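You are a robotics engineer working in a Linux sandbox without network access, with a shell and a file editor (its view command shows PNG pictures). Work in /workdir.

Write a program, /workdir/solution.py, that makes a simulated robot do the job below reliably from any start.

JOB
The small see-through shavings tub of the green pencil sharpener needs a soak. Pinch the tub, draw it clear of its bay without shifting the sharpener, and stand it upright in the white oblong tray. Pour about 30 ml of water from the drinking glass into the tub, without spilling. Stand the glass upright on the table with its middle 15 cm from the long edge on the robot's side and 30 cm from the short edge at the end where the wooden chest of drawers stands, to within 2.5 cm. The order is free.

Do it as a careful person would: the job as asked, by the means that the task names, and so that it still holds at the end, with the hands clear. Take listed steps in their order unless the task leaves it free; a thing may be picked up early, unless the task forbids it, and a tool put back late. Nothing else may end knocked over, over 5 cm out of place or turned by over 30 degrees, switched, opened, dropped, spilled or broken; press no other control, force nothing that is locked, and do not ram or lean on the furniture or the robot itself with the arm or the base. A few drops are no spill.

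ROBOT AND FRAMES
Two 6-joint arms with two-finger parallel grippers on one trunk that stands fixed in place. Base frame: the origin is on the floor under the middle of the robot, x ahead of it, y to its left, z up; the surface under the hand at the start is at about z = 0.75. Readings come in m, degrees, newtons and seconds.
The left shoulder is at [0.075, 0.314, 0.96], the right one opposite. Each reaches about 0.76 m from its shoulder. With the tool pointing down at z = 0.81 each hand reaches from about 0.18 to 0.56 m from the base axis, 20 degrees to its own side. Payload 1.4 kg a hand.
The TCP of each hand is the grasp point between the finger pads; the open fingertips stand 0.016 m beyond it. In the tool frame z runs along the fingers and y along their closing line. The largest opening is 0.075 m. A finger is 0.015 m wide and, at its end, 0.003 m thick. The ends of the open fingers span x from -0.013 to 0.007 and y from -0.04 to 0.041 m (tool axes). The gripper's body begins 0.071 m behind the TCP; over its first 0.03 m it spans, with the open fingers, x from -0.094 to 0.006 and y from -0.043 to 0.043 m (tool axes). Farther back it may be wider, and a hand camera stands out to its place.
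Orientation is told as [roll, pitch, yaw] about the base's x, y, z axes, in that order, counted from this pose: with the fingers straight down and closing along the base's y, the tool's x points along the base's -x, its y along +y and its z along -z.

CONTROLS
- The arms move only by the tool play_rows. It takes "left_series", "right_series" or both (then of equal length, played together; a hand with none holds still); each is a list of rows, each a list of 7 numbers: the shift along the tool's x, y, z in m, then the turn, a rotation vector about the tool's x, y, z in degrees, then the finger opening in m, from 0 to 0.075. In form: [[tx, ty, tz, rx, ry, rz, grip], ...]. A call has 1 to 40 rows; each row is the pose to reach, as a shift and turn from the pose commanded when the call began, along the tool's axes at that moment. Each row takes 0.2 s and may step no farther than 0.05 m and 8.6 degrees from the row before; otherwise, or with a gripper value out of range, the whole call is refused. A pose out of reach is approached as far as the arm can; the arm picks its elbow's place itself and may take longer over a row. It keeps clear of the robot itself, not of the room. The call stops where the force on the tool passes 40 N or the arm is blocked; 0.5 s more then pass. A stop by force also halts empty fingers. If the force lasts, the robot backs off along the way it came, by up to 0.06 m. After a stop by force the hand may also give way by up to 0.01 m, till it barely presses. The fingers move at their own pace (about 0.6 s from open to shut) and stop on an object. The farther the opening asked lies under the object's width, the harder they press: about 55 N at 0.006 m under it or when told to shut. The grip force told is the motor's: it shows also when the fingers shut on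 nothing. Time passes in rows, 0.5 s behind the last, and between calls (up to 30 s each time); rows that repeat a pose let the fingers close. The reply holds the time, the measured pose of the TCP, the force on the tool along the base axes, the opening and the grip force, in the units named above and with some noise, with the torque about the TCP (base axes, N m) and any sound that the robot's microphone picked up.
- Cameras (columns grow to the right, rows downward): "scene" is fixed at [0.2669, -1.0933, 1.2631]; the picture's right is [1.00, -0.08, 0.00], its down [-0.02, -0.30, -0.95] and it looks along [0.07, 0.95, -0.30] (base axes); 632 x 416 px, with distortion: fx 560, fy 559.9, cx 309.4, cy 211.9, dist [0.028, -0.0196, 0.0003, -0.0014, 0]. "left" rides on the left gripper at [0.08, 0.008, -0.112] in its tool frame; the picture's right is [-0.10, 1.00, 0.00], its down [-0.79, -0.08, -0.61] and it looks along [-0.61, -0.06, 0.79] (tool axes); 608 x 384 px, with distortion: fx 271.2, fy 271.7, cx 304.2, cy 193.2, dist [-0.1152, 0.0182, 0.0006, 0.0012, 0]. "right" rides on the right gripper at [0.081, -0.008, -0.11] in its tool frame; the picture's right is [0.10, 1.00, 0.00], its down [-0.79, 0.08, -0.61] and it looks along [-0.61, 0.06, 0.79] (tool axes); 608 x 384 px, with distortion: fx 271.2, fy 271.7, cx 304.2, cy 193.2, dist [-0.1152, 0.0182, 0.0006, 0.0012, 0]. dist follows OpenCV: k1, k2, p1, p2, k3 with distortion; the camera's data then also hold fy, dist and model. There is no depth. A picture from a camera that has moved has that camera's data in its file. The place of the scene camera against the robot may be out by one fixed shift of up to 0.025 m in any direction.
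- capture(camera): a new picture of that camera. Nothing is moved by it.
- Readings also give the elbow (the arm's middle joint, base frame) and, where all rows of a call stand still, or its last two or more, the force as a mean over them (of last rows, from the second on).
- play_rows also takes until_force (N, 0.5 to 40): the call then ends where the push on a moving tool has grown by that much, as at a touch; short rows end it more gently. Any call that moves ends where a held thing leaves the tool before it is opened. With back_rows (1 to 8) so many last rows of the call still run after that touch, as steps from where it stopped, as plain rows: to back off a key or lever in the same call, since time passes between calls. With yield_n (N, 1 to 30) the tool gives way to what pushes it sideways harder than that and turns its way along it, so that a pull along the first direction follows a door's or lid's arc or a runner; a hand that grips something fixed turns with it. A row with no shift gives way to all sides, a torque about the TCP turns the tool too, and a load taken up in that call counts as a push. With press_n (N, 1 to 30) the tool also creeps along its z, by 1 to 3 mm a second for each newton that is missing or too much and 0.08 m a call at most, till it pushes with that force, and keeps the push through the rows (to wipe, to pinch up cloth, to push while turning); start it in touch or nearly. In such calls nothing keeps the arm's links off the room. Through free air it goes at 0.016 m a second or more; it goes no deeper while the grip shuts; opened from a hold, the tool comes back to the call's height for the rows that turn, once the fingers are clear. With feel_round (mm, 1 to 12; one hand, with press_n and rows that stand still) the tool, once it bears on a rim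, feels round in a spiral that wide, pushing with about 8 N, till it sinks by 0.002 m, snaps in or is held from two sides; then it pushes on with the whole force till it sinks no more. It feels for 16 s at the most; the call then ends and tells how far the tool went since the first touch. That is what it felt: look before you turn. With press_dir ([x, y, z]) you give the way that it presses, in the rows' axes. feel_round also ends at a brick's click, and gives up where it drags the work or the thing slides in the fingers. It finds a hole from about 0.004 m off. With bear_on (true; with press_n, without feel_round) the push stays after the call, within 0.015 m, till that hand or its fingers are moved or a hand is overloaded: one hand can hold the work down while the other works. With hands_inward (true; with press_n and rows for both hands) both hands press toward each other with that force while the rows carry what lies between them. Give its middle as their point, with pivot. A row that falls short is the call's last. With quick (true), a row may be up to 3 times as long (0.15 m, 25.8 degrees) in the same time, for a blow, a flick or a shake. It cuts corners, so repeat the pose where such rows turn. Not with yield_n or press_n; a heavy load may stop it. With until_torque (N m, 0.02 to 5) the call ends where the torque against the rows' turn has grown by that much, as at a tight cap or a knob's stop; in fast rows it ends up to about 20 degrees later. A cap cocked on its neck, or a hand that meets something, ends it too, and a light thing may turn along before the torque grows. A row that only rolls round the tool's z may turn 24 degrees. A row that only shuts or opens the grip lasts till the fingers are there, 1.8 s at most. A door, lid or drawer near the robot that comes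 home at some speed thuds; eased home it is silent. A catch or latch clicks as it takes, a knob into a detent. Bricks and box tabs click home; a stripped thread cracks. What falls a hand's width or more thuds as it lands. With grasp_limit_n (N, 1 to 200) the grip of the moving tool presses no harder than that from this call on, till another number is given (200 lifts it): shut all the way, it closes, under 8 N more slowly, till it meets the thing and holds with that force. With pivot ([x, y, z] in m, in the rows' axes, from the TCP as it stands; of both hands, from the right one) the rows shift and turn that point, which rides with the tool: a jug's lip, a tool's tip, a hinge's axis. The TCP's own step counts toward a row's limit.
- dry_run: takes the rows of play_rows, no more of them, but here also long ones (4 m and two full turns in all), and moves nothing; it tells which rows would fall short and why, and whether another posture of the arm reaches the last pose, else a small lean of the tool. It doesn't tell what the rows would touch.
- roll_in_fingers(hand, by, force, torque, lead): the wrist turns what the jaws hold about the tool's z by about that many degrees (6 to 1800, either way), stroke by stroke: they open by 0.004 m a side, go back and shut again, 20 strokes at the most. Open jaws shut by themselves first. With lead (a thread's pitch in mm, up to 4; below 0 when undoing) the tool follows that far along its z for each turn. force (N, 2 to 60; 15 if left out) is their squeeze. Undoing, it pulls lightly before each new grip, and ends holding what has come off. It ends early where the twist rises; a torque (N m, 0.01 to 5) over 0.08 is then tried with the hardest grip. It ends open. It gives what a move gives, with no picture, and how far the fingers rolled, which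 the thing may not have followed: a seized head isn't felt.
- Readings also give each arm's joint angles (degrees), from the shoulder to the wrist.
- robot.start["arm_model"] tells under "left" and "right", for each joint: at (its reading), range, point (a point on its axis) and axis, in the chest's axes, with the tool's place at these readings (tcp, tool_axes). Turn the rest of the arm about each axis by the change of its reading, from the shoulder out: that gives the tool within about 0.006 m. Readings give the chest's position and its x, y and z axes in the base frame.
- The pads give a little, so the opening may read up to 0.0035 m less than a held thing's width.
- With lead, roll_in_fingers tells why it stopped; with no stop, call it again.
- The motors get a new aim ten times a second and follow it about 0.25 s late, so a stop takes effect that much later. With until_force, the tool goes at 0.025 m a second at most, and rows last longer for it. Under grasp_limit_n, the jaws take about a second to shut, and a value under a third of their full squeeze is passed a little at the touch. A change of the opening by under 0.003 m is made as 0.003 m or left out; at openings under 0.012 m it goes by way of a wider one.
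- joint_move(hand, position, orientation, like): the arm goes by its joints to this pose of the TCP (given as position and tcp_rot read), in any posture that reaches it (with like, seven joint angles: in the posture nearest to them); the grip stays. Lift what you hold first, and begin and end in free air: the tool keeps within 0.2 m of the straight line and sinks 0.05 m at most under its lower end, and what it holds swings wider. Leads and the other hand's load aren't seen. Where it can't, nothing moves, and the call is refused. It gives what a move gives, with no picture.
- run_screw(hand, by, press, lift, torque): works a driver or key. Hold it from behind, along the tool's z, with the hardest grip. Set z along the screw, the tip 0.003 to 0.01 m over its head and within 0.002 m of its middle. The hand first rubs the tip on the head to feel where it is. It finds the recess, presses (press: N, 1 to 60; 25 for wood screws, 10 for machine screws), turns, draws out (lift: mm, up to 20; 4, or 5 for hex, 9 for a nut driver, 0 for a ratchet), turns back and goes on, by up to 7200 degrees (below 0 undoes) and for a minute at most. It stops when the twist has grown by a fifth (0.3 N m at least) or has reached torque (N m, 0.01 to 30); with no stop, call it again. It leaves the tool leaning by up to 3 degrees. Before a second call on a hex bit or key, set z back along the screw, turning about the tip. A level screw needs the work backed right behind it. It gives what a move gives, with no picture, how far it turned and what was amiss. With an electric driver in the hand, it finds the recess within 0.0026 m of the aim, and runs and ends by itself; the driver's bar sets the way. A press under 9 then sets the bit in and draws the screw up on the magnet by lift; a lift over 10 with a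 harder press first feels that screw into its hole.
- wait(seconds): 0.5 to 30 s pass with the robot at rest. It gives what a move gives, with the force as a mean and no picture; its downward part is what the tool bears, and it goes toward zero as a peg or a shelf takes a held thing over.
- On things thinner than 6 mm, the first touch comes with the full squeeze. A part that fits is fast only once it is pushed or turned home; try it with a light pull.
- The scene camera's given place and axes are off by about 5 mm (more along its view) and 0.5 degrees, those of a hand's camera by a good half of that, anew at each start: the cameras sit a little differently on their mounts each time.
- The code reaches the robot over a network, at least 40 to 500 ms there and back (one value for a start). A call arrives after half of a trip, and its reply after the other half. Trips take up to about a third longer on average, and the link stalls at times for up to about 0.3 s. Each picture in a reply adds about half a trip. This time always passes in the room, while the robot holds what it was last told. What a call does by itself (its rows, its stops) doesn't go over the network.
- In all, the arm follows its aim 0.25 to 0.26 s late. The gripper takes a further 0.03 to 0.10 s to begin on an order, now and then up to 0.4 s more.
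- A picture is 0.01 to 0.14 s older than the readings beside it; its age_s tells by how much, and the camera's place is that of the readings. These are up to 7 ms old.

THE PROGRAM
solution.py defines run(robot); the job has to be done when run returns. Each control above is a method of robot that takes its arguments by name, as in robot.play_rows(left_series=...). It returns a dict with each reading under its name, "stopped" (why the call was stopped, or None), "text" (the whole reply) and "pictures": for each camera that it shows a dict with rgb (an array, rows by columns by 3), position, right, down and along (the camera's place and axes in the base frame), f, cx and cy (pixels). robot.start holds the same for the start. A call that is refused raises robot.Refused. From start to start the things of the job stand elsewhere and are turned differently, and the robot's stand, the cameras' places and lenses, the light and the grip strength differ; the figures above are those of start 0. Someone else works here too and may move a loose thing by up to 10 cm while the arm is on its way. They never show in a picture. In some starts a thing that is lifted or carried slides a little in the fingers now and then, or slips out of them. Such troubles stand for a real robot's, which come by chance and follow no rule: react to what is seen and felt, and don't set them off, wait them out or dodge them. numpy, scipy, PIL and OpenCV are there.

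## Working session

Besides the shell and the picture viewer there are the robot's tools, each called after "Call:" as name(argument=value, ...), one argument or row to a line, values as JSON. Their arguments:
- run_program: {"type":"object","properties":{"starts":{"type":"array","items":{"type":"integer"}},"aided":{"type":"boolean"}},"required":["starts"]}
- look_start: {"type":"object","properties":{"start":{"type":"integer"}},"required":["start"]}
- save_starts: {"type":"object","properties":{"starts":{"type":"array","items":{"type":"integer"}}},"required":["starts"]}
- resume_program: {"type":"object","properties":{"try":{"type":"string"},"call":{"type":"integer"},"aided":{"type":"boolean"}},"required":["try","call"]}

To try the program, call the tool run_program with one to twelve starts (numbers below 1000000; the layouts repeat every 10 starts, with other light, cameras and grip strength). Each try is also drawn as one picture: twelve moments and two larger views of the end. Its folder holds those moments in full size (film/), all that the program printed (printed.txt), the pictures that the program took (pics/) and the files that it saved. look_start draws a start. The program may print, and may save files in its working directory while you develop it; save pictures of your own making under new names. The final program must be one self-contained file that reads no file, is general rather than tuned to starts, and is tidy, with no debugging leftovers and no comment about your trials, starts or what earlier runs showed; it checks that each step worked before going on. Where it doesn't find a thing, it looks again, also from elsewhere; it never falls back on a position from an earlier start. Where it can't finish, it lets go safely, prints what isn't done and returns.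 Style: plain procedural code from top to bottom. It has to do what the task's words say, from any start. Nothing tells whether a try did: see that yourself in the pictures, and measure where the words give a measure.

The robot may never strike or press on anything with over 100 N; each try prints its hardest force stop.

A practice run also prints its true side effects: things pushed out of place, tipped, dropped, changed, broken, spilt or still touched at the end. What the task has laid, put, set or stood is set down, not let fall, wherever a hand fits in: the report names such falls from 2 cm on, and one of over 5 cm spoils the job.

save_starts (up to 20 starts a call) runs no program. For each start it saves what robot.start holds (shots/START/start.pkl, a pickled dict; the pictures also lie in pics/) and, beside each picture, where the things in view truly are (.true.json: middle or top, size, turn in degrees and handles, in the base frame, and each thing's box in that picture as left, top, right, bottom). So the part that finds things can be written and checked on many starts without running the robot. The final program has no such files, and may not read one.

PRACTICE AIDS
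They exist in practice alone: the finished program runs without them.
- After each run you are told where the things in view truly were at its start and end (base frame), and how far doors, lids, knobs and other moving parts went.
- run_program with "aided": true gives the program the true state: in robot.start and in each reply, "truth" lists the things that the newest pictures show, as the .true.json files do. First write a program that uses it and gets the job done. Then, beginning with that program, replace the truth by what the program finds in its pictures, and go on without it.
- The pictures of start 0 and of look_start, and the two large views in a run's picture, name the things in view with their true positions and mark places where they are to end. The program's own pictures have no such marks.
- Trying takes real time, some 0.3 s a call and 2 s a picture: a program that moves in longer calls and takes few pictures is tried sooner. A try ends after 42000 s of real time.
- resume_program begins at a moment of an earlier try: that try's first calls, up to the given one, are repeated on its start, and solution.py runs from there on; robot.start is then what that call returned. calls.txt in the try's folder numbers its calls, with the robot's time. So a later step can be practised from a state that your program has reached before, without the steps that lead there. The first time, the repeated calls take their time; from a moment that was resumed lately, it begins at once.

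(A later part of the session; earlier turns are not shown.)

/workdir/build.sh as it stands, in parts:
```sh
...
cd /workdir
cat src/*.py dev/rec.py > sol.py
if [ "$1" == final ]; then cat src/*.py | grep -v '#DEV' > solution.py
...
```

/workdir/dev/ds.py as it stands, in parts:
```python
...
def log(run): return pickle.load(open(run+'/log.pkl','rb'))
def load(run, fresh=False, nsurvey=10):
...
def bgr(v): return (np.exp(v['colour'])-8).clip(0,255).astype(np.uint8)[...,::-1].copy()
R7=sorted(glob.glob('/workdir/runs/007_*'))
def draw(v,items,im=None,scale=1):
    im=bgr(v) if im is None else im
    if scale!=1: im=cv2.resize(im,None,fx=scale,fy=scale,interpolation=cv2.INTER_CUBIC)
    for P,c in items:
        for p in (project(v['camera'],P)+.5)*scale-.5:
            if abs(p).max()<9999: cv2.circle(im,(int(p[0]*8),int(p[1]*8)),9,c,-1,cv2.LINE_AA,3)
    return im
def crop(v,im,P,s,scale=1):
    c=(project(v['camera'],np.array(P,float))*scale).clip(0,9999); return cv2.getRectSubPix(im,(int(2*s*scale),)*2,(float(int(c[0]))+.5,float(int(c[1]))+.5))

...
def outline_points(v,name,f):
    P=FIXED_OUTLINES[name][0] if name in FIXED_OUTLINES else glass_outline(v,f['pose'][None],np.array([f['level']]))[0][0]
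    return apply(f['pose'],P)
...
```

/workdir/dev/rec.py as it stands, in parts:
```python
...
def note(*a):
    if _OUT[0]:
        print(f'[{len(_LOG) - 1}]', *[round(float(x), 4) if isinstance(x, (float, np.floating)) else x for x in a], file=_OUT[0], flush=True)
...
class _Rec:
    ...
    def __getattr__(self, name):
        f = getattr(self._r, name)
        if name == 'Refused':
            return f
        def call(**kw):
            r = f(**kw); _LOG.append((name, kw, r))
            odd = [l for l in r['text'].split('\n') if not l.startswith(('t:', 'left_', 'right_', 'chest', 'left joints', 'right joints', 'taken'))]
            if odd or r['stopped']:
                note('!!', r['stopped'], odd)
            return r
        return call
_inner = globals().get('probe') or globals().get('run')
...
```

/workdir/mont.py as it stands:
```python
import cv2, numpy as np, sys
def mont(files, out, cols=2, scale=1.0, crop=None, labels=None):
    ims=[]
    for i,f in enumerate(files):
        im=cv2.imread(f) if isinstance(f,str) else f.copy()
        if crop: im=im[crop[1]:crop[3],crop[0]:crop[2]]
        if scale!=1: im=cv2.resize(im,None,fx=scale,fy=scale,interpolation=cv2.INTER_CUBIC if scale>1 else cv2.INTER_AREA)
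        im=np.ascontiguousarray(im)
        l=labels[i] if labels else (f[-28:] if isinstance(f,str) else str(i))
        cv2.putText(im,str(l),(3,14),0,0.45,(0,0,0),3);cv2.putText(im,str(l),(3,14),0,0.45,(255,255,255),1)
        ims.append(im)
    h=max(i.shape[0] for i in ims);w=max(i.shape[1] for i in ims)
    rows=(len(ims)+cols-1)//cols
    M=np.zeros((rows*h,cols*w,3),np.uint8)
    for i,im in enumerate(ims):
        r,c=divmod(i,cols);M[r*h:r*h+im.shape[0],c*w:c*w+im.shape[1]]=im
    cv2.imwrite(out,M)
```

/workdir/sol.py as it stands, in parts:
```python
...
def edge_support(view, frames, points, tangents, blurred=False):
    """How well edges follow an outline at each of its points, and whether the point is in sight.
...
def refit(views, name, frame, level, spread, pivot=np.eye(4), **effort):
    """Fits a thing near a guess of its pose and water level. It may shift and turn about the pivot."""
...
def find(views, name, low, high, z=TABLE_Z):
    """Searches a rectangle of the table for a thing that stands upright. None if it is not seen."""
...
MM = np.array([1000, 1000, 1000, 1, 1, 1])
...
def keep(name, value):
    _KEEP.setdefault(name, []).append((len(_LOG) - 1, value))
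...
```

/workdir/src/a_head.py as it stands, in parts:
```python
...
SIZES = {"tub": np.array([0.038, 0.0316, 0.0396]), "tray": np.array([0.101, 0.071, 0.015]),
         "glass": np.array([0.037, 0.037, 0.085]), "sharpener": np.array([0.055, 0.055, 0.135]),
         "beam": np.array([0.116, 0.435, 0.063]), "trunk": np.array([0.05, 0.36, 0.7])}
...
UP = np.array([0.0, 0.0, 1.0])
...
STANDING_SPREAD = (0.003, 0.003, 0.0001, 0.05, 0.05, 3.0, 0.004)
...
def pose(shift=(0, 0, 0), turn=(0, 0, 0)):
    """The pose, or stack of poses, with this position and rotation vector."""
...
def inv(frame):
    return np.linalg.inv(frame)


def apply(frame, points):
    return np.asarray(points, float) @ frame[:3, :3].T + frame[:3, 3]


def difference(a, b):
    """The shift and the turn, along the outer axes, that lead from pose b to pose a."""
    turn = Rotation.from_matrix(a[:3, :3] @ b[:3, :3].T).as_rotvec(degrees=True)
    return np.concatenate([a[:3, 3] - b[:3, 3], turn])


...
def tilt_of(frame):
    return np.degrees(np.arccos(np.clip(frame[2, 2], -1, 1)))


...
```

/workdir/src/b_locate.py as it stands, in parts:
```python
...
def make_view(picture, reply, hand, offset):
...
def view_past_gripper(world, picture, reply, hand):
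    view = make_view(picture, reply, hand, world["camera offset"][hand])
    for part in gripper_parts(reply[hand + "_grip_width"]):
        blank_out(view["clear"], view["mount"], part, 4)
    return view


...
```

Call:
run_program(
  starts=[0,1,2,3,9],
  aided=true,
)

```text
start 0: the program crashed; ended at 152 s after 53 calls; force stops 0; side effects: water glass is still touched; picture: runs/009_start0/film.png
truly, at the start (base frame, m): shavings tub middle [0.46, 0.256, 0.77], turned -5.0 degrees; palette top [0.366, 0.006, 0.754], turned 1.0 degrees; brush water glass middle [0.456, -0.266, 0.793], turned -18.0 degrees; front table edge top [0.4, -0.3, 0.75], turned -90.0 degrees; palette tray middle [0.366, 0.006, 0.758], turned 1.0 degrees
truly, at the end (base frame, m): shavings tub middle [0.367, 0.0, 0.774], turned 1.0 degrees; palette top [0.366, 0.006, 0.754], turned 1.0 degrees; brush water glass middle [0.406, -0.017, 0.85], turned -2.0 degrees; front table edge top [0.4, -0.3, 0.75], turned -90.0 degrees; palette tray middle [0.366, 0.006, 0.758], turned 1.0 degrees; HB drawing pencil middle [0.664, -0.011, 0.754], turned -103.0 degrees; 2B drawing pencil middle [0.666, 0.015, 0.754], turned -105.0 degrees; ruler middle [0.72, 0.068, 0.753], turned 1.0 degrees; electric pencil sharpener middle [0.62, 0.25, 0.816], turned -90.0 degrees; marker middle [0.673, -0.271, 0.759], turned -82.0 degrees; drawing middle [0.7, -0.3, 0.754], its own corners [[0.595, -0.152, 0.754], [0.595, -0.449, 0.754], [0.805, -0.449, 0.754], [0.805, -0.152, 0.754]], 100% lying open; clipboard middle [0.703, -0.3, 0.756], turned -90.0 degrees; eraser middle [0.825, 0.0, 0.756], turned -18.0 degrees; flowered tablecloth middle [0.741, -0.295, 0.75], its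 own corners [[0.538, 0.107, 0.751], [0.538, -0.692, 0.751], [0.948, -0.695, 0.751], [0.948, 0.105, 0.751]], 100% lying open; electric pencil sharpener cord middle [0.701, 0.305, 0.791]
truly, parts that move: wire clip turns from 0 (shut) to 48 (open) degrees: 0.3 at the start, 0.3 to 0.3 on the way, 0.3 at the end
Traceback (most recent call last):
  File "solution.py", line 1071, in run
    _inner(_Rec(robot))
    ~~~~~~^^^^^^^^^^^^^
  File "solution.py", line 1032, in run
    pour(world)
    ~~~~^^^^^^^
  File "solution.py", line 995, in pour
    look_again(world, check_hold(world), "tub")
    ~~~~~~~~~~^^^^^^^^^^^^^^^^^^^^^^^^^^^^^^^^^
  File "solution.py", line 875, in look_again
    raise Trouble(f"the {name} is no longer where it was")
<run_path>.Trouble: the tub is no longer where it was

start 1: the program crashed; ended at 148 s after 54 calls; force stops 0; side effects: water glass is still touched; picture: runs/009_start1/film.png
truly, at the start (base frame, m): shavings tub middle [0.512, 0.259, 0.77], turned 44.0 degrees; palette top [0.452, -0.111, 0.754], turned -34.0 degrees; brush water glass middle [0.491, -0.364, 0.793], turned -54.0 degrees; front table edge top [0.45, -0.35, 0.75], turned -90.0 degrees; palette tray middle [0.452, -0.111, 0.758], turned -34.0 degrees
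truly, at the end (base frame, m): shavings tub middle [0.459, -0.117, 0.774], turned 54.0 degrees; palette top [0.452, -0.111, 0.754], turned -34.0 degrees; brush water glass middle [0.476, -0.15, 0.848], turned -46.0 degrees; front table edge top [0.45, -0.35, 0.75], turned -90.0 degrees; palette tray middle [0.452, -0.111, 0.758], turned -34.0 degrees; HB drawing pencil middle [0.714, -0.061, 0.754], turned -103.0 degrees; marker middle [0.723, -0.321, 0.759], turned -82.0 degrees; 2B drawing pencil middle [0.716, -0.035, 0.754], turned -105.0 degrees; drawing middle [0.75, -0.35, 0.754], its own corners [[0.645, -0.202, 0.754], [0.645, -0.499, 0.754], [0.855, -0.499, 0.754], [0.855, -0.202, 0.754]], 100% lying open; clipboard middle [0.753, -0.35, 0.756], turned -90.0 degrees; flowered tablecloth middle [0.791, -0.345, 0.75], its own corners [[0.588, 0.057, 0.751], [0.588, -0.742, 0.751], [0.998, -0.745, 0.751], [0.998, 0.055, 0.751]], 100% lying open; ruler middle [0.77, 0.018, 0.753], turned 1.0 degrees; eraser middle [0.875, -0.05, 0.756], turned -18.0 degrees; electric pencil sharpener middle [0.67, 0.2, 0.816], turned -90.0 degrees
truly, parts that move: wire clip turns from 0 (shut) to 48 (open) degrees: 0.3 at the start, 0.3 to 0.3 on the way, 0.3 at the end
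Traceback (most recent call last):
  File "solution.py", line 1071, in run
    _inner(_Rec(robot))
    ~~~~~~^^^^^^^^^^^^^
  File "solution.py", line 1032, in run
    pour(world)
    ~~~~^^^^^^^
  File "solution.py", line 995, in pour
    look_again(world, check_hold(world), "tub")
    ~~~~~~~~~~^^^^^^^^^^^^^^^^^^^^^^^^^^^^^^^^^
  File "solution.py", line 875, in look_again
    raise Trouble(f"the {name} is no longer where it was")
<run_path>.Trouble: the tub is no longer where it was

start 2: the program crashed; ended at 163 s after 58 calls; force stops 0; side effects: water glass is still touched; picture: runs/009_start2/film.png
truly, at the start (base frame, m): shavings tub middle [0.339, 0.271, 0.77], turned -41.0 degrees; palette top [0.28, 0.03, 0.754], turned -90.0 degrees; brush water glass middle [0.199, -0.134, 0.793], turned 42.0 degrees; front table edge top [0.25, -0.25, 0.75], turned -90.0 degrees; electric pencil sharpener middle [0.47, 0.3, 0.816], turned -90.0 degrees; marker middle [0.523, -0.221, 0.759], turned -82.0 degrees; palette tray middle [0.28, 0.03, 0.758], turned -90.0 degrees; drawing middle [0.55, -0.25, 0.754], its own corners [[0.445, -0.101, 0.754], [0.445, -0.398, 0.754], [0.655, -0.399, 0.754], [0.655, -0.102, 0.754]], 100% lying open; electric pencil sharpener cord middle [0.551, 0.355, 0.791]; clipboard middle [0.553, -0.249, 0.756], turned -90.0 degrees; wire clip middle [0.554, -0.398, 0.757], turned to 0.3 degrees (shut 0.0, open 48.0); flowered tablecloth middle [0.591, -0.245, 0.75], its own corners [[0.388, 0.157, 0.751], [0.388, -0.642, 0.751], [0.798, -0.644, 0.751], [0.798, 0.155, 0.751]], 100% lying open; marker cap middle [0.492, -0.532, 0.757], turned -141.0 degrees; 2B drawing pencil middle [0.516, 0.066, 0.754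], turned -105.0 degrees; electric pencil sharpener plug middle [0.599, 0.38, 0.771], turned -90.0 degrees; HB drawing pencil middle [0.514, 0.039, 0.754], turned -103.0 degrees
truly, at the end (base frame, m): shavings tub middle [0.281, 0.044, 0.774], turned 180.0 degrees; palette top [0.28, 0.03, 0.754], turned -90.0 degrees; brush water glass middle [0.325, 0.02, 0.843], turned -17.0 degrees; front table edge top [0.25, -0.25, 0.75], turned -90.0 degrees; palette tray middle [0.28, 0.03, 0.758], turned -90.0 degrees; HB drawing pencil middle [0.514, 0.039, 0.754], turned -103.0 degrees; 2B drawing pencil middle [0.516, 0.066, 0.754], turned -105.0 degrees; ruler middle [0.57, 0.118, 0.753], turned 1.0 degrees; electric pencil sharpener middle [0.47, 0.3, 0.816], turned -90.0 degrees; marker middle [0.523, -0.221, 0.759], turned -82.0 degrees; electric pencil sharpener cord middle [0.551, 0.355, 0.791]; drawing middle [0.55, -0.25, 0.754], its own corners [[0.445, -0.101, 0.754], [0.445, -0.398, 0.754], [0.655, -0.399, 0.754], [0.655, -0.102, 0.754]], 100% lying open; eraser middle [0.675, 0.05, 0.756], turned -18.0 degrees; clipboard middle [0.553, -0.249, 0.756], turned -90.0 degrees; flowered tablecloth middle [0.591, -0.245, 0.75], its own corners [[0.388, 0.157, 0.751], [0.388, -0.642, 0.751], [0.798, -0.644, 0.751], [0.798, 0.155, 0.751]], 100% lying open; electric pencil sharpener plug middle [0.599, 0.38, 0.771], turned -90.0 degrees
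truly, parts that move: wire clip turns from 0 (shut) to 48 (open) degrees: 0.3 at the start, 0.3 to 0.3 on the way, 0.3 at the end
Traceback (most recent call last):
  File "solution.py", line 1071, in run
    _inner(_Rec(robot))
    ~~~~~~^^^^^^^^^^^^^
  File "solution.py", line 1032, in run
    pour(world)
    ~~~~^^^^^^^
  File "solution.py", line 995, in pour
    look_again(world, check_hold(world), "tub")
    ~~~~~~~~~~^^^^^^^^^^^^^^^^^^^^^^^^^^^^^^^^^
  File "solution.py", line 875, in look_again
    raise Trouble(f"the {name} is no longer where it was")
<run_path>.Trouble: the tub is no longer where it was

start 3: the program crashed; ended at 154 s after 62 calls; force stops 0; side effects: water glass is still touched; picture: runs/009_start3/film.png
truly, at the start (base frame, m): shavings tub middle [0.371, 0.195, 0.77], turned -64.0 degrees; palette top [0.278, 0.025, 0.754], turned -84.0 degrees; brush water glass middle [0.315, -0.155, 0.793], turned -157.0 degrees; front table edge top [0.3, -0.25, 0.75], turned -90.0 degrees; palette tray middle [0.278, 0.025, 0.758], turned -84.0 degrees; electric pencil sharpener middle [0.52, 0.3, 0.816], turned -90.0 degrees; HB drawing pencil middle [0.564, 0.039, 0.754], turned -103.0 degrees; 2B drawing pencil middle [0.566, 0.065, 0.754], turned -105.0 degrees; marker middle [0.573, -0.221, 0.759], turned -82.0 degrees; ruler middle [0.62, 0.118, 0.753], turned 1.0 degrees; electric pencil sharpener plug middle [0.649, 0.38, 0.771], turned -90.0 degrees
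truly, at the end (base frame, m): shavings tub middle [0.277, 0.031, 0.774], turned -175.0 degrees; palette top [0.278, 0.025, 0.754], turned -84.0 degrees; brush water glass middle [0.199, -0.048, 0.845], turned 167.0 degrees; palette tray middle [0.278, 0.025, 0.758], turned -84.0 degrees; electric pencil sharpener middle [0.52, 0.3, 0.816], turned -90.0 degrees; HB drawing pencil middle [0.564, 0.039, 0.754], turned -103.0 degrees; 2B drawing pencil middle [0.566, 0.065, 0.754], turned -105.0 degrees; marker middle [0.573, -0.221, 0.759], turned -82.0 degrees; drawing middle [0.6, -0.25, 0.754], its own corners [[0.495, -0.102, 0.754], [0.495, -0.399, 0.754], [0.705, -0.399, 0.754], [0.705, -0.102, 0.754]], 100% lying open; clipboard middle [0.603, -0.25, 0.756], turned -90.0 degrees
truly, parts that move: wire clip turns from 0 (shut) to 48 (open) degrees: 0.3 at the start, 0.3 to 0.3 on the way, 0.3 at the end
poured 26.0 ml
Traceback (most recent call last):
  File "solution.py", line 1071, in run
    _inner(_Rec(robot))
    ~~~~~~^^^^^^^^^^^^^
  File "solution.py", line 1033, in run
    place_glass(world)
    ~~~~~~~~~~~^^^^^^^
  File "solution.py", line 1013, in place_glass
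    hold_over(world, stand)
    ~~~~~~~~~^^^^^^^^^^^^^^
  File "solution.py", line 948, in hold_over
    travel(world, held["hand"], pose(0.02 * UP) @ stand @ inv(held["grip"]))
    ~~~~~~^^^^^^^^^^^^^^^^^^^^^^^^^^^^^^^^^^^^^^^^^^^^^^^^^^^^^^^^^^^^^^^^^^
  File "solution.py", line 902, in travel
    move(world, hand, *route(world, hand, tool_pose(world, hand), goal), pace=0.6 if world["held"] else 1.0)
                       ~~~~~^^^^^^^^^^^^^^^^^^^^^^^^^^^^^^^^^^^^^^^^^^^
  File "solution.py", line 794, in route
    raise Trouble(f"the {hand} arm has no free way")
<run_path>.Trouble: the right arm has no free way

start 9: the program crashed; ended at 108 s after 40 calls; force stops 0; side effects: shavings tub is still touched; picture: runs/009_start9/film.png
truly, at the start (base frame, m): shavings tub middle [0.368, 0.125, 0.77], turned 4.0 degrees; palette top [0.207, -0.161, 0.754], turned 1.0 degrees; brush water glass middle [0.295, -0.316, 0.793], turned -139.0 degrees; front table edge top [0.25, -0.35, 0.75], turned -90.0 degrees; palette tray middle [0.207, -0.161, 0.758], turned 1.0 degrees; electric pencil sharpener middle [0.47, 0.2, 0.816], turned -90.0 degrees; electric pencil sharpener cord middle [0.551, 0.255, 0.791]; HB drawing pencil middle [0.514, -0.061, 0.754], turned -103.0 degrees; 2B drawing pencil middle [0.516, -0.035, 0.754], turned -105.0 degrees; marker middle [0.523, -0.321, 0.759], turned -82.0 degrees; ruler middle [0.57, 0.018, 0.753], turned 1.0 degrees; electric pencil sharpener plug middle [0.599, 0.28, 0.771], turned -90.0 degrees; drawing middle [0.55, -0.35, 0.754], its own corners [[0.445, -0.202, 0.754], [0.445, -0.499, 0.754], [0.655, -0.499, 0.754], [0.655, -0.202, 0.754]], 100% lying open; clipboard middle [0.553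, -0.35, 0.756], turned -90.0 degrees; flowered tablecloth middle [0.591, -0.345, 0.75], its own corners [[0.388, 0.057, 0.751], [0.388, -0.742, 0.751], [0.798, -0.745, 0.751], [0.798, 0.055, 0.751]], 100% lying open
truly, at the end (base frame, m): shavings tub middle [0.238, -0.161, 0.775], turned -73.0 degrees; brush water glass middle [0.295, -0.316, 0.793], turned -139.0 degrees; front table edge top [0.25, -0.35, 0.75], turned -90.0 degrees; palette tray middle [0.207, -0.161, 0.758], turned 1.0 degrees; HB drawing pencil middle [0.514, -0.061, 0.754], turned -103.0 degrees; 2B drawing pencil middle [0.516, -0.035, 0.754], turned -105.0 degrees; marker middle [0.523, -0.321, 0.759], turned -82.0 degrees; drawing middle [0.55, -0.35, 0.754], its own corners [[0.445, -0.202, 0.754], [0.445, -0.499, 0.754], [0.655, -0.499, 0.754], [0.655, -0.202, 0.754]], 100% lying open; clipboard middle [0.553, -0.35, 0.756], turned -90.0 degrees; ruler middle [0.57, 0.018, 0.753], turned 1.0 degrees; wire clip middle [0.554, -0.498, 0.757], turned to 0.3 degrees (shut 0.0, open 48.0); flowered tablecloth middle [0.591, -0.345, 0.75], its own corners [[0.388, 0.057, 0.751], [0.388, -0.742, 0.751], [0.798, -0.745, 0.751], [0.798, 0.055, 0.751]], 100% lying open; electric pencil sharpener middle [0.47, 0.2, 0.816], turned -90.0 degrees; marker cap middle [0.492, -0.632, 0.757], turned -141.0 degrees; eraser middle [0.675, -0.05, 0.756], turned -18.0 degrees
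truly, parts that move: wire clip turns from 0 (shut) to 48 (open) degrees: 0.3 at the start, 0.3 to 0.3 on the way, 0.3 at the end
Traceback (most recent call last):
  File "solution.py", line 1071, in run
    _inner(_Rec(robot))
    ~~~~~~^^^^^^^^^^^^^
  File "solution.py", line 1029, in run
    move_tub(world)
    ~~~~~~~~^^^^^^^
  File "solution.py", line 979, in move_tub
    return set_down(world, world["things"]["tray"]["pose"] @ inv(tray) @ stand)
  File "solution.py", line 957, in set_down
    move(world, hand, pose(-0.003 * UP) @ tool, pace=0.1)
    ~~~~^^^^^^^^^^^^^^^^^^^^^^^^^^^^^^^^^^^^^^^^^^^^^^^^^
  File "solution.py", line 230, in move
    play(world, hand, aims[1:] + aims[-1:], **options)
    ~~~~^^^^^^^^^^^^^^^^^^^^^^^^^^^^^^^^^^^^^^^^^^^^^^
  File "solution.py", line 212, in play
    raise Trouble(f"the {hand} arm was stopped ({reply['stopped'] or 'out of reach'})")
<run_path>.Trouble: the left arm was stopped (out of reach)
```

```bash
cd /workdir && python3 - <<'E'
s=open('dev/rec.py').read()
s=s.replace("""        _inner(_Rec(robot))
""","""        _inner(_Rec(robot))
    except Exception as e:
        note(_tb.format_exc()); print('CRASH', repr(e)[:100])
""").replace("if name == 'Refused':","if name == 'Refused':")
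open('dev/rec.py','w').write(s)
E
tail -9 runs/009_start9/say.txt | cut -c1-420; echo; for s in 0 1 2 3; do echo == $s; grep -E 'locate|again|hold|find tub|pour|grasp|width|!!' runs/009_start$s/say.txt | cut -c1-150 | sed 's/  */ /g' | tail -$([ $s == 3 ] && echo 40 || echo 7); done
```

```text
[35] hold tub [0.33, 0.34] [ 2.012 -0.369  1.013  0.098 -0.387 -0.328] tilt 0.512 level -0.0002 ml 0.0
[36] move left 25 103.7 [-0.1 -0.1 -1.4  0.  -0.  -0.1] [0.5, 0.0, 2.1] 0.0024
[37] locate left 28 29 [ 2.633  0.882 -3.104  0.322 -0.319  0.305]
[37] hold tub [0.33, 0.34] [-0.327 -0.554 -0.98  -1.285 -0.074 -0.002] tilt 0.8921 level -0.0 ml 0.0
[37] again tray 0.6125 [-0.688 -0.383 -0.06   0.019  0.017 -0.195] -0.0005
[38] move left 3 105.3 [-0.   1.6 -2.2  0.1  0.3  0.1] [-0.2, 1.2, -0.2] 0.0024
[39] move left 2 106.3 [ 0.5 -0.  -1.3  0.2 -0.2 -0. ] [-1.1, 3.7, -0.3] 0.0024
[40] !! None ["left hand out of reach, approached as far as the arm can: row 4 (row 4: the arm would meet the robot's body; short by 0.003 m and 0.0 degrees)"]
[40] cpu 32.7948

== 0
[51] locate right 35 35 [-0.296 -0.051 -0.451 -0.044 0.142 -0.005]
[51] hold glass [0.6, 0.62] [-1.235 -3.225 0.341 0.025 -0.213 -0.37 ] tilt 0.8833 level 0.041 ml 110.6555
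[51] pour 0.7388 (150, 0) 110.6555 44.6044
[53] locate right 70 77 [ 0.967 -0.969 -0.355 -0.678 -0.131 -0.046]
[53] hold glass [0.52, 0.52] [-0.738 0.04 0.724 0.245 -0.216 -0. ] tilt 0.6295 level 0.0402 ml 108.225
[53] again tub 0.2503 [ 0.587 -0.92 0.025 -0.006 -0.023 -0.409] 0.0009
[53] find tub [(0.24, 110), (0.23, 70), (0.27, 0), (0.24, 78), (0.25, 75), (0.24, 23), (0.22, 94), (0.21, 38)] [0.347 0.072 0.754] -0.0001
== 1
[52] locate right 15 15 [-0.297 -1.362 -2.027 0.058 0.382 -0.284]
[52] hold glass [0.54, 0.6] [-1.138 -4.059 3.595 4.115 0.147 0.271] tilt 4.8935 level 0.0397 ml 106.5724
[52] pour 0.7964 (120, 0) 106.5465 45.4545
[54] locate right 30 30 [ 1.21 -0.681 0.842 -0.081 -0.021 -0.136]
[54] hold glass [0.44, 0.44] [-0.125 0.563 1.028 0.23 0.007 0.088] tilt 0.7216 level 0.0387 ml 103.2197
[54] again tub 0.2607 [ 0.61 1.392 0.006 -0.036 -0.004 -0.538] 0.0012
[54] find tub [(0.22, 71), (0.2, 137), (0.19, 115), (0.21, 126), (0.23, 0), (0.18, 153), (0.16, 168), (0.15, 38)] [ 0.384 -0.078 0.754] -0.0009
== 2
[56] locate right 7 7 [ 0.55 -1.136 -2.704 -0.431 0.095 0.219]
[56] hold glass [0.18, 0.47] [-1.002 -8.983 7.623 6.41 -0.47 0.327] tilt 6.3764 level 0.0455 ml 125.4752
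[56] pour 0.7474 (160, 0) 125.4369 41.4501
[58] locate right 25 32 [ 0.49 -2.183 -3.238 -0.544 0.101 -0.253]
[58] hold glass [0.43, 0.45] [-0.16 1.326 1.732 0.127 0.123 0.153] tilt 0.4883 level 0.044 ml 120.6119
[58] again tub 0.2719 [-1.152 1.154 0.01 -0.004 -0.004 -0.35 ] 0.0003
[58] find tub [(0.25, 18), (0.27, 87), (0.27, 0), (0.23, 77), (0.21, 103), (0.21, 88), (0.21, 102), (0.22, 132)] [0.239 0.114 0.754] -0.0
== 3
[24] find tub [(0.46, 0), (0.23, 160), (0.18, 169), (0.15, 364), (0.18, 599), (0.16, 418), (0.13, 736), (0.15, 372)] [0.371 0.198 0.75 ] -0.0001
[24] grasp tub 1.3525 left pitch 25 yaw -63
[26] locate left 133 137 [ 0.104 0.071 -1.669 -0.035 0.143 0.185]
[26] again tub 0.5596 [ 0.606 0.196 0.029 0.004 -0.01 0.587] 0.0003
[29] locate left 56 57 [-0.464 -1.074 -0.761 -0.027 0.178 -0.103]
[29] again tub 0.5022 [-0.271 0.083 0.064 0.013 0.002 -0.788] 0.0005
[32] width 0.0026
[34] locate left 90 90 [-0.917 -0.577 -1.136 -0.062 0.093 -0.044]
[34] hold tub [0.47, 0.47] [ 2.258 -0.142 1.568 -1.086 -0.276 -0.22 ] tilt 1.189 level 0.0005 ml 0.0
[36] locate left 52 52 [ 1.209 1.053 -1.793 0.23 -0.251 0.104]
[36] hold tub [0.45, 0.47] [-0.01 2.544 -1.467 -0.062 0.509 -0.159] tilt 0.7659 level 0.0008 ml 0.0
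[36] again tray 0.6444 [ 0.494 -2.842 -0.355 -0.032 -0.08 -0.208] -0.0007
[43] locate left 56 56 [-1.3 0.321 -1.54 0.205 -0.117 -0.148]
[43] again tub 0.4751 [-0.797 1.608 -0.062 0.018 0.015 -0.249] 0.0007
[44] grasp glass 1.9988 right pitch 35 yaw 180
[46] locate right 59 59 [-0.07 -1.38 0.272 -0.224 -0.218 -0.16 ]
[46] again glass 0.5322 [-0.343 0.497 0.033 -0.001 0.01 -0.036] 0.0379
[49] locate right 46 46 [ 0.401 -0.78 -0.396 -0.193 0.007 -0.064]
[49] again glass 0.527 [ 0.149 -0.008 0.115 0.008 0.014 0.142] 0.0381
[51] width 0.0058
[53] locate right 63 63 [-0.289 -0.734 -0.743 -0.306 -0.096 0.035]
[53] hold glass [0.58, 0.6] [ 0.666 -1.417 1.828 0.977 -1.101 -0.121] tilt 1.8401 level 0.037 ml 97.8899
[53] pour 1.1104 (120, 25) 97.8904 47.2546
[55] locate right 74 75 [ 0.673 -1.408 -2.057 -0.698 -0.125 0.147]
[55] hold glass [0.5, 0.51] [ 0.163 0.267 0.47 0.761 -0.604 0.061] tilt 1.2437 level 0.0366 ml 96.3279
[55] again tub 0.302 [-1.26 0.84 -0.029 -0.007 0.017 1.496] 0.0009
[57] locate right 45 45 [ 0.71 -0.512 -2.62 -0.476 0.044 0.016]
[57] hold glass [0.4, 0.42] [-0.706 -0.025 0.237 -1.166 0. -0.055] tilt 46.8597 level 0.0365 ml 100.0109
[57] again tub 0.2882 [ 0.113 0.031 -0.019 0.008 -0.015 -0.944] 0.001
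[60] locate right 42 42 [-0.986 0.851 -2.352 -0.336 0.021 0.255]
[60] hold glass [0.34, 0.38] [-0.177 0.864 -1.125 -1.349 -0.938 -0.004] tilt 46.3858 level 0.0268 ml 70.1532
[60] again tub 0.269 [ 0.142 0.076 0.018 -0.006 0.005 0.837] 0.0014
[60] find tub [(0.31, 15), (0.3, 44), (0.32, 0), (0.22, 95), (0.29, 34), (0.26, 24), (0.23, 70), (0.27, 47)] [ 0.173 -0.01 0.754] 0.0001
[62] locate right 44 44 [-0.706 -0.543 -0.803 -0.551 0.152 0.347]
[62] hold glass [0.52, 0.53] [-0.25 0.131 0.042 0.459 -0.249 0.031] tilt 1.059 level 0.0283 ml 70.3194
```

```bash
cd /workdir/dev; python3 - <<'E'
from ds import *
ims=[];lab=[]
for s,ks in ((0,(51,53)),(1,(52,54)),(2,(56,58)),(3,(57,60))):
    run=f'/workdir/runs/009_start{s}'; L=log(run)
    for k,(name,cam,f) in pickle.load(open(run+'/keep.pkl','rb'))['fit']:
        if name!='glass' or k not in ks: continue
        t=[t for t in L[k][2]['truth'] if 'glass' in t['name']][0]
        h=L[k][1]['camera']; last=[x[2] for x in L[:k] if 'left_position' in x[2]][-1]
        v=make_view(L[k][2]['pictures'][h],last,h,np.eye(4)); v['camera']=cam; P=outline_points(v,name,f)
        ims.append(crop(v,draw(v,[(P[::2],(0,255,0))],scale=1.7),P.mean(0),105,1.7)); lab.append(f'{s}:{k} true tilt {t["tilt"]} fit {tilt_of(f["pose"]):.1f} F {last["right_finger_force"]}')
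mont(ims,'/workdir/v/a.png',4,labels=lab)
E
```

```text
(no output)
```

View /workdir/v/a.png

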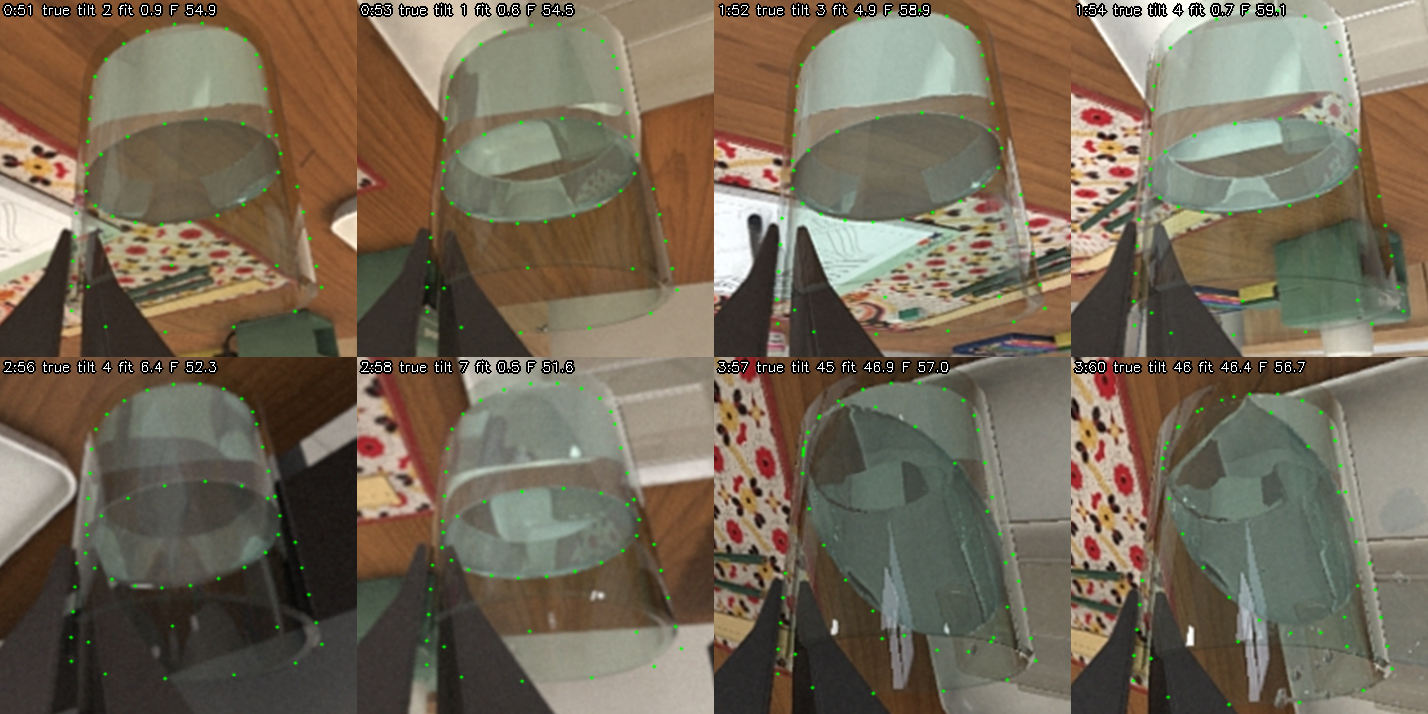

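```bash
cd /workdir/dev; cat > t12.py <<'E'
from ds import *
# true centre of the thing in the camera frame, for each fit, vs fitted
for run in sys.argv[1:]:
    L=log(run); off={}; print(run)
    for k,(name,cam,f) in pickle.load(open(run+'/keep.pkl','rb'))['fit']:
        t=[t for t in L[k][2]['truth'] if name in t['name']]
        if not t or name=='tray': continue
        t=t[0]; h=L[k][1]['camera']; last=[x[2] for x in L[:k] if 'left_position' in x[2]][-1]
        c=np.array(t['centre'])
        if name=='tub': c=c+apply(pose(turn=t['yaw']*UP),(0,.007,0))
        mine=apply(f['pose'],SIZES[name]*UP/2)
        if last[h+'_grip_width']>.02 and name not in off: off[name]=mine-c
        tool=cam@inv(make_view(L[k][2]['pictures'][h],last,h,np.eye(4))['mount'])
        print(k,name,h[0],last[h+'_grip_width'],'true in tool',(apply(inv(tool),c+off[name])*1000).round(0),'fit-true',((mine-c-off[name])*1000).round(1),'tilt',t.get('tilt'),round(tilt_of(f['pose']),1),'sc %.2f'%f['score'])
E
python3 t12.py ../runs/009_start{0,1,2,3}
```

```text
../runs/009_start0
26 tub l 0.0359 true in tool [-3. 38. 78.] fit-true [0. 0. 0.] tilt 0 0.0 sc 0.53
29 tub l 0.0359 true in tool [-2. 38. 12.] fit-true [ 0.5 -0.3 -0. ] tilt 0 0.0 sc 0.46
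33 tub l 0.0024 true in tool [-1. 39. 12.] fit-true [-0.3  1.2  1.6] tilt 0 0.6 sc 0.46
35 tub l 0.0024 true in tool [ 0. 40. 13.] fit-true [-1.7 -0.7  1.6] tilt 0 1.7 sc 0.39
41 tub l 0.0365 true in tool [-0. 41. 73.] fit-true [-0.9 -1.8  0.2] tilt 0 0.0 sc 0.45
44 glass r 0.0359 true in tool [ 19.  34. 103.] fit-true [0. 0. 0.] tilt 0 0.0 sc 0.55
47 glass r 0.0359 true in tool [21. 33. 38.] fit-true [0.  0.4 0.1] tilt 0 0.0 sc 0.60
51 glass r 0.0057 true in tool [19. 33. 39.] fit-true [-0.3  0.1  0.7] tilt 2 0.9 sc 0.60
53 glass r 0.0057 true in tool [21. 32. 38.] fit-true [0.5 1.7 1.7] tilt 1 0.6 sc 0.52
../runs/009_start1
26 tub l 0.036 true in tool [  5. -39.  75.] fit-true [0. 0. 0.] tilt 0 0.0 sc 0.48
29 tub l 0.036 true in tool [  6. -38.  10.] fit-true [ 0.1  0.4 -0.2] tilt 0 0.0 sc 0.41
33 tub l 0.0025 true in tool [  7. -37.  10.] fit-true [-0.4 -0.8 -0.2] tilt 1 1.0 sc 0.43
35 tub l 0.0025 true in tool [  7. -35.  11.] fit-true [-2.3 -1.3  1.1] tilt 1 1.0 sc 0.42
42 tub l 0.0365 true in tool [  0. -39.  72.] fit-true [-2.4 -0.7 -0. ] tilt 0 0.0 sc 0.47
45 glass r 0.036 true in tool [20. 31. 90.] fit-true [0. 0. 0.] tilt 0 0.0 sc 0.58
48 glass r 0.036 true in tool [20. 33. 24.] fit-true [ 0.4  0.2 -0. ] tilt 0 0.0 sc 0.54
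52 glass r 0.0055 true in tool [19. 31. 25.] fit-true [-0.   0.7  2.2] tilt 3 4.9 sc 0.60
54 glass r 0.0055 true in tool [20. 31. 24.] fit-true [0.8 0.5 2.7] tilt 4 0.7 sc 0.44
../runs/009_start2
26 tub l 0.036 true in tool [  2. -41.  74.] fit-true [0. 0. 0.] tilt 0 0.0 sc 0.52
29 tub l 0.036 true in tool [  2. -40.  13.] fit-true [ 0.  -0.1  0.2] tilt 0 0.0 sc 0.48
33 tub l 0.0025 true in tool [  4. -38.  13.] fit-true [-0.6 -0.9  1.1] tilt 0 0.3 sc 0.49
36 tub l 0.0025 true in tool [  2. -37.  13.] fit-true [-1.4 -4.3 -1.7] tilt 0 0.8 sc 0.38
44 tub l 0.0365 true in tool [  5. -36.  79.] fit-true [-1.9 -2.3 -0.2] tilt 0 0.1 sc 0.45
47 glass r 0.036 true in tool [ 3. 31. 99.] fit-true [0. 0. 0.] tilt 0 0.0 sc 0.45
51 glass r 0.036 true in tool [ 8. 31. 33.] fit-true [-0.7  0.7  0.1] tilt 0 0.0 sc 0.44
56 glass r 0.0059 true in tool [ 1. 34. 32.] fit-true [ 1.  -1.7  5.2] tilt 4 6.4 sc 0.47
58 glass r 0.0059 true in tool [ 2. 38. 31.] fit-true [ 3.6 -3.9  5.3] tilt 7 0.5 sc 0.43
../runs/009_start3
26 tub l 0.0358 true in tool [ -1. -40.  79.] fit-true [0. 0. 0.] tilt 0 0.0 sc 0.56
29 tub l 0.0358 true in tool [ -2. -39.  14.] fit-true [-0.3  0.1  0.1] tilt 0 0.0 sc 0.50
34 tub l 0.0026 true in tool [  2. -39.  15.] fit-true [-0.7  0.4  1.1] tilt 0 1.2 sc 0.47
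36 tub l 0.0026 true in tool [  3. -38.  14.] fit-true [-0.4 -4.  -1.3] tilt 0 0.8 sc 0.45
43 tub l 0.0365 true in tool [  3. -36.  78.] fit-true [-0.3 -2.7 -0.4] tilt 0 0.1 sc 0.48
46 glass r 0.0358 true in tool [14. 34. 98.] fit-true [0. 0. 0.] tilt 0 0.0 sc 0.53
49 glass r 0.0358 true in tool [16. 34. 31.] fit-true [ 0.2 -0.   0.1] tilt 0 0.0 sc 0.53
53 glass r 0.0058 true in tool [14. 34. 32.] fit-true [-0.1 -0.8  2. ] tilt 3 1.8 sc 0.58
55 glass r 0.0054 true in tool [15. 35. 30.] fit-true [-0.2  0.3  2.6] tilt 1 1.2 sc 0.50
55 tub r 0.0054 true in tool [ 37.  75. 104.] fit-true [-1.6 -1.8 -0.4] tilt 0 0.1 sc 0.30
57 glass r 0.0054 true in tool [15. 35. 30.] fit-true [-0.2  1.6  1.7] tilt 45 46.9 sc 0.40
57 tub r 0.0054 true in tool [-22. 118.  55.] fit-true [-1.4 -1.8 -0.4] tilt 0 0.1 sc 0.29
60 glass r 0.0054 true in tool [15. 35. 30.] fit-true [0.1 1.4 1.5] tilt 46 46.4 sc 0.38
60 tub r 0.0054 true in tool [-23. 118.  53.] fit-true [-98.9 -34.1  -0.4] tilt 0 0.0 sc 0.32
62 glass r 0.0054 true in tool [16. 34. 31.] fit-true [-0.1  0.3  3.4] tilt 1 1.1 sc 0.52
```

```bash
cd /workdir/dev; cat >> ds.py <<'E'

def kept(run,names=('tub','glass','tray')):
    """(call, name, view, fit, last reply, truth) for each fit that the run kept"""
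    L=log(run); out=[]
    for k,(name,cam,f,*more) in pickle.load(open(run+'/keep.pkl','rb')).get('fit',[]):
        if name not in names: continue
        while L[k][0]!='capture': k-=1
        h=L[k][1]['camera']; last=[x[2] for x in L[:k] if 'left_position' in x[2]][-1]
        v=view_past_gripper({'camera offset':{h:more[0] if more else np.eye(4)}},L[k][2]['pictures'][h],last,h); v['camera']=cam
        t=[t for t in L[k][2].get('truth') or [] if name in t['name']]
        out.append((k,name,v,f,last,t[0] if t else None))
    return out
E
python3 - <<'E'
from ds import *
ims=[];lab=[]
for s,ks in ((1,(35,42)),(2,(36,44)),(3,(43,57))):
    for k,name,v,f,last,t in kept(f'/workdir/runs/009_start{s}',('tub',)):
        if k not in ks: continue
        P=outline_points(v,name,f)
        im=crop(v,draw(v,[(P,(0,255,0))],im=cv2.convertScaleAbs(bgr(v),alpha=1.0),scale=2.2),P.mean(0),105,2.2); ims.append(im); lab.append(f'{s}:{k} {f["score"]:.2f}')
mont(ims,'/workdir/v/a.png',3,labels=lab)
E
```

```text
(no output)
```

View /workdir/v/a.png

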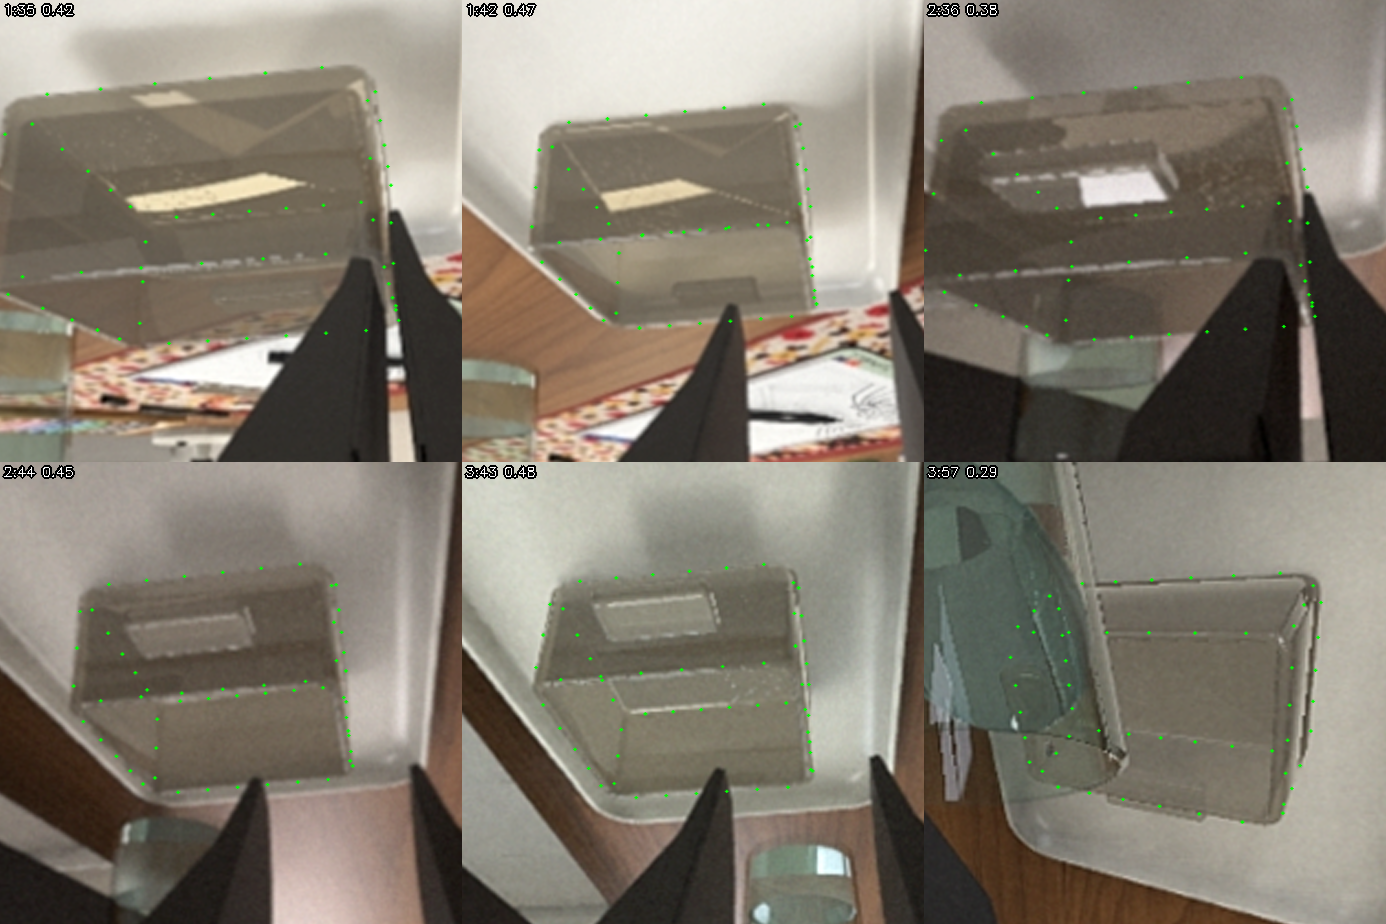

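```bash
cd /workdir/dev; rm -f /tmp/ds_*; cat > t13.py <<'E'
from ds import *
D=[]
for run in R7:
    w,V=load(run); os.remove('/tmp/ds_'+os.path.basename(run)+'.pkl'); c=np.array(V[14]['truth']['brush water glass']['centre'][:2])
    f=find(V[13:16],'glass',c-.03,c+.03)
    for v in V[13:16]:
        g=refit([v],'glass',f['pose'],f['level'],STANDING_SPREAD); v.pop('edges',0)
        print(run[-8:],'%.2f'%g['score'],(difference(g['pose'],f['pose'])*MM)[:2].round(1),round(g['level']*1000,1),end=' | ')
        if g['score']>.35: D.append(({'camera':v['camera'],'colour':v['colour'].astype(np.float16),'clear':v['clear']},g))
    print()
for run in sorted(glob.glob('/workdir/runs/009_start[0-3]')):
    for k,name,v,f,last,t in kept(run,('glass',))[:2]: D.append(({'camera':v['camera'],'colour':v['colour'].astype(np.float16),'clear':v['clear']},f))
pickle.dump(D,open('/tmp/glass_standing.pkl','wb')); print(len(D))
E
python3 t13.py; cat > t14.py <<'E'
from ds import *
D=pickle.load(open('/tmp/glass_standing.pkl','rb'))
rs=np.arange(.024,.043,.0002); zs=np.arange(-.006,.094,.0002); R,Z=np.meshgrid(rs,zs); M={}
for v,f in D:
    v['colour']=v['colour'].astype(np.float32); eye=(inv(f['pose'])@v['camera'])[:3,3]; fa=np.arctan2(eye[1],eye[0]); gr=np.arccos(min(1,(.032+.065*eye[2])/np.hypot(*eye[:2])))
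    for key,angs,up in (('flank',[fa-gr,fa+gr],1),('near',fa+np.radians(np.arange(-60,61,15)),0),('far',fa+np.radians(np.arange(120,241,15)),0),('all',fa+np.radians(np.arange(0,360,15)),0)):
        for a in angs:
            P=np.dstack([R*np.cos(a),R*np.sin(a),Z]).reshape(-1,3); T=np.tile([.065*np.cos(a),.065*np.sin(a),1] if up else [-np.sin(a),np.cos(a),0],(len(P),1))
            e,s=edge_support(v,np.tile(f['pose'],(2,1,1)),P.reshape(2,-1,3),T.reshape(2,-1,3)); M[key]=M.get(key,0)+np.array([e.reshape(R.shape),s.reshape(R.shape)])
    v.clear()
ims=[]
for k,m in M.items():
    im=cv2.applyColorMap(cv2.resize(np.uint8((m[0]/m[1]*330).clip(0,255)),None,fx=3,fy=2),cv2.COLORMAP_TURBO)
    for r in range(25,43,5): cv2.line(im,(int((r-24)*15+1),0),(int((r-24)*15+1),999),(255,255,255),1); cv2.putText(im,str(r),(int((r-24)*15+3),500),0,.4,(255,255,255))
    for z in (0,5,80,85,90): cv2.line(im,(0,(z+6)*10+1),(40,(z+6)*10+1),(255,255,255),1); cv2.putText(im,str(z),(20,(z+6)*10-2),0,.4,(255,255,255))
    ims.append(im)
mont(ims,'/workdir/v/a.png',4,labels=list(M))
E
python3 t14.py
```

```text
7_start0 0.56 [0.2 0. ] 41.3 | 7_start0 0.52 [ 0.2 -0.1] 41.3 | 7_start0 0.61 [-0.1  0.2] 41.6 | 
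7_start1 0.52 [-0.1  0.3] 41.8 | 7_start1 0.53 [ 0.3 -0.4] 41.3 | 7_start1 0.59 [-0.1 -0.2] 41.2 | 
_start15 0.54 [ 0.1 -0.1] 38.1 | _start15 0.61 [-0.1  0.1] 38.0 | _start15 0.59 [0.2 0.1] 38.2 | 
_start16 0.54 [ 0.2 -0.1] 45.6 | _start16 0.51 [ 0.2 -0.2] 45.7 | _start16 0.54 [-0.3  0.2] 45.7 | 
7_start2 0.53 [-0.  -0.3] 48.8 | 7_start2 0.48 [-0.3  0.3] 48.6 | 7_start2 0.50 [-0.2  0.4] 48.5 | 
7_start4 0.55 [ 0.3 -0. ] 49.6 | 7_start4 0.51 [ 0.3 -0.2] 49.9 | 7_start4 0.62 [-0.   0.3] 49.3 | 
7_start7 0.49 [ 0.3 -0.1] 40.5 | 7_start7 0.57 [-0.2  0.1] 40.4 | 7_start7 0.57 [0.4 0.1] 40.1 | 
7_start9 0.58 [-0.  -0.2] 40.3 | 7_start9 0.58 [-0.   0.1] 39.6 | 7_start9 0.58 [ 0.1 -0.1] 40.1 | 
32
```

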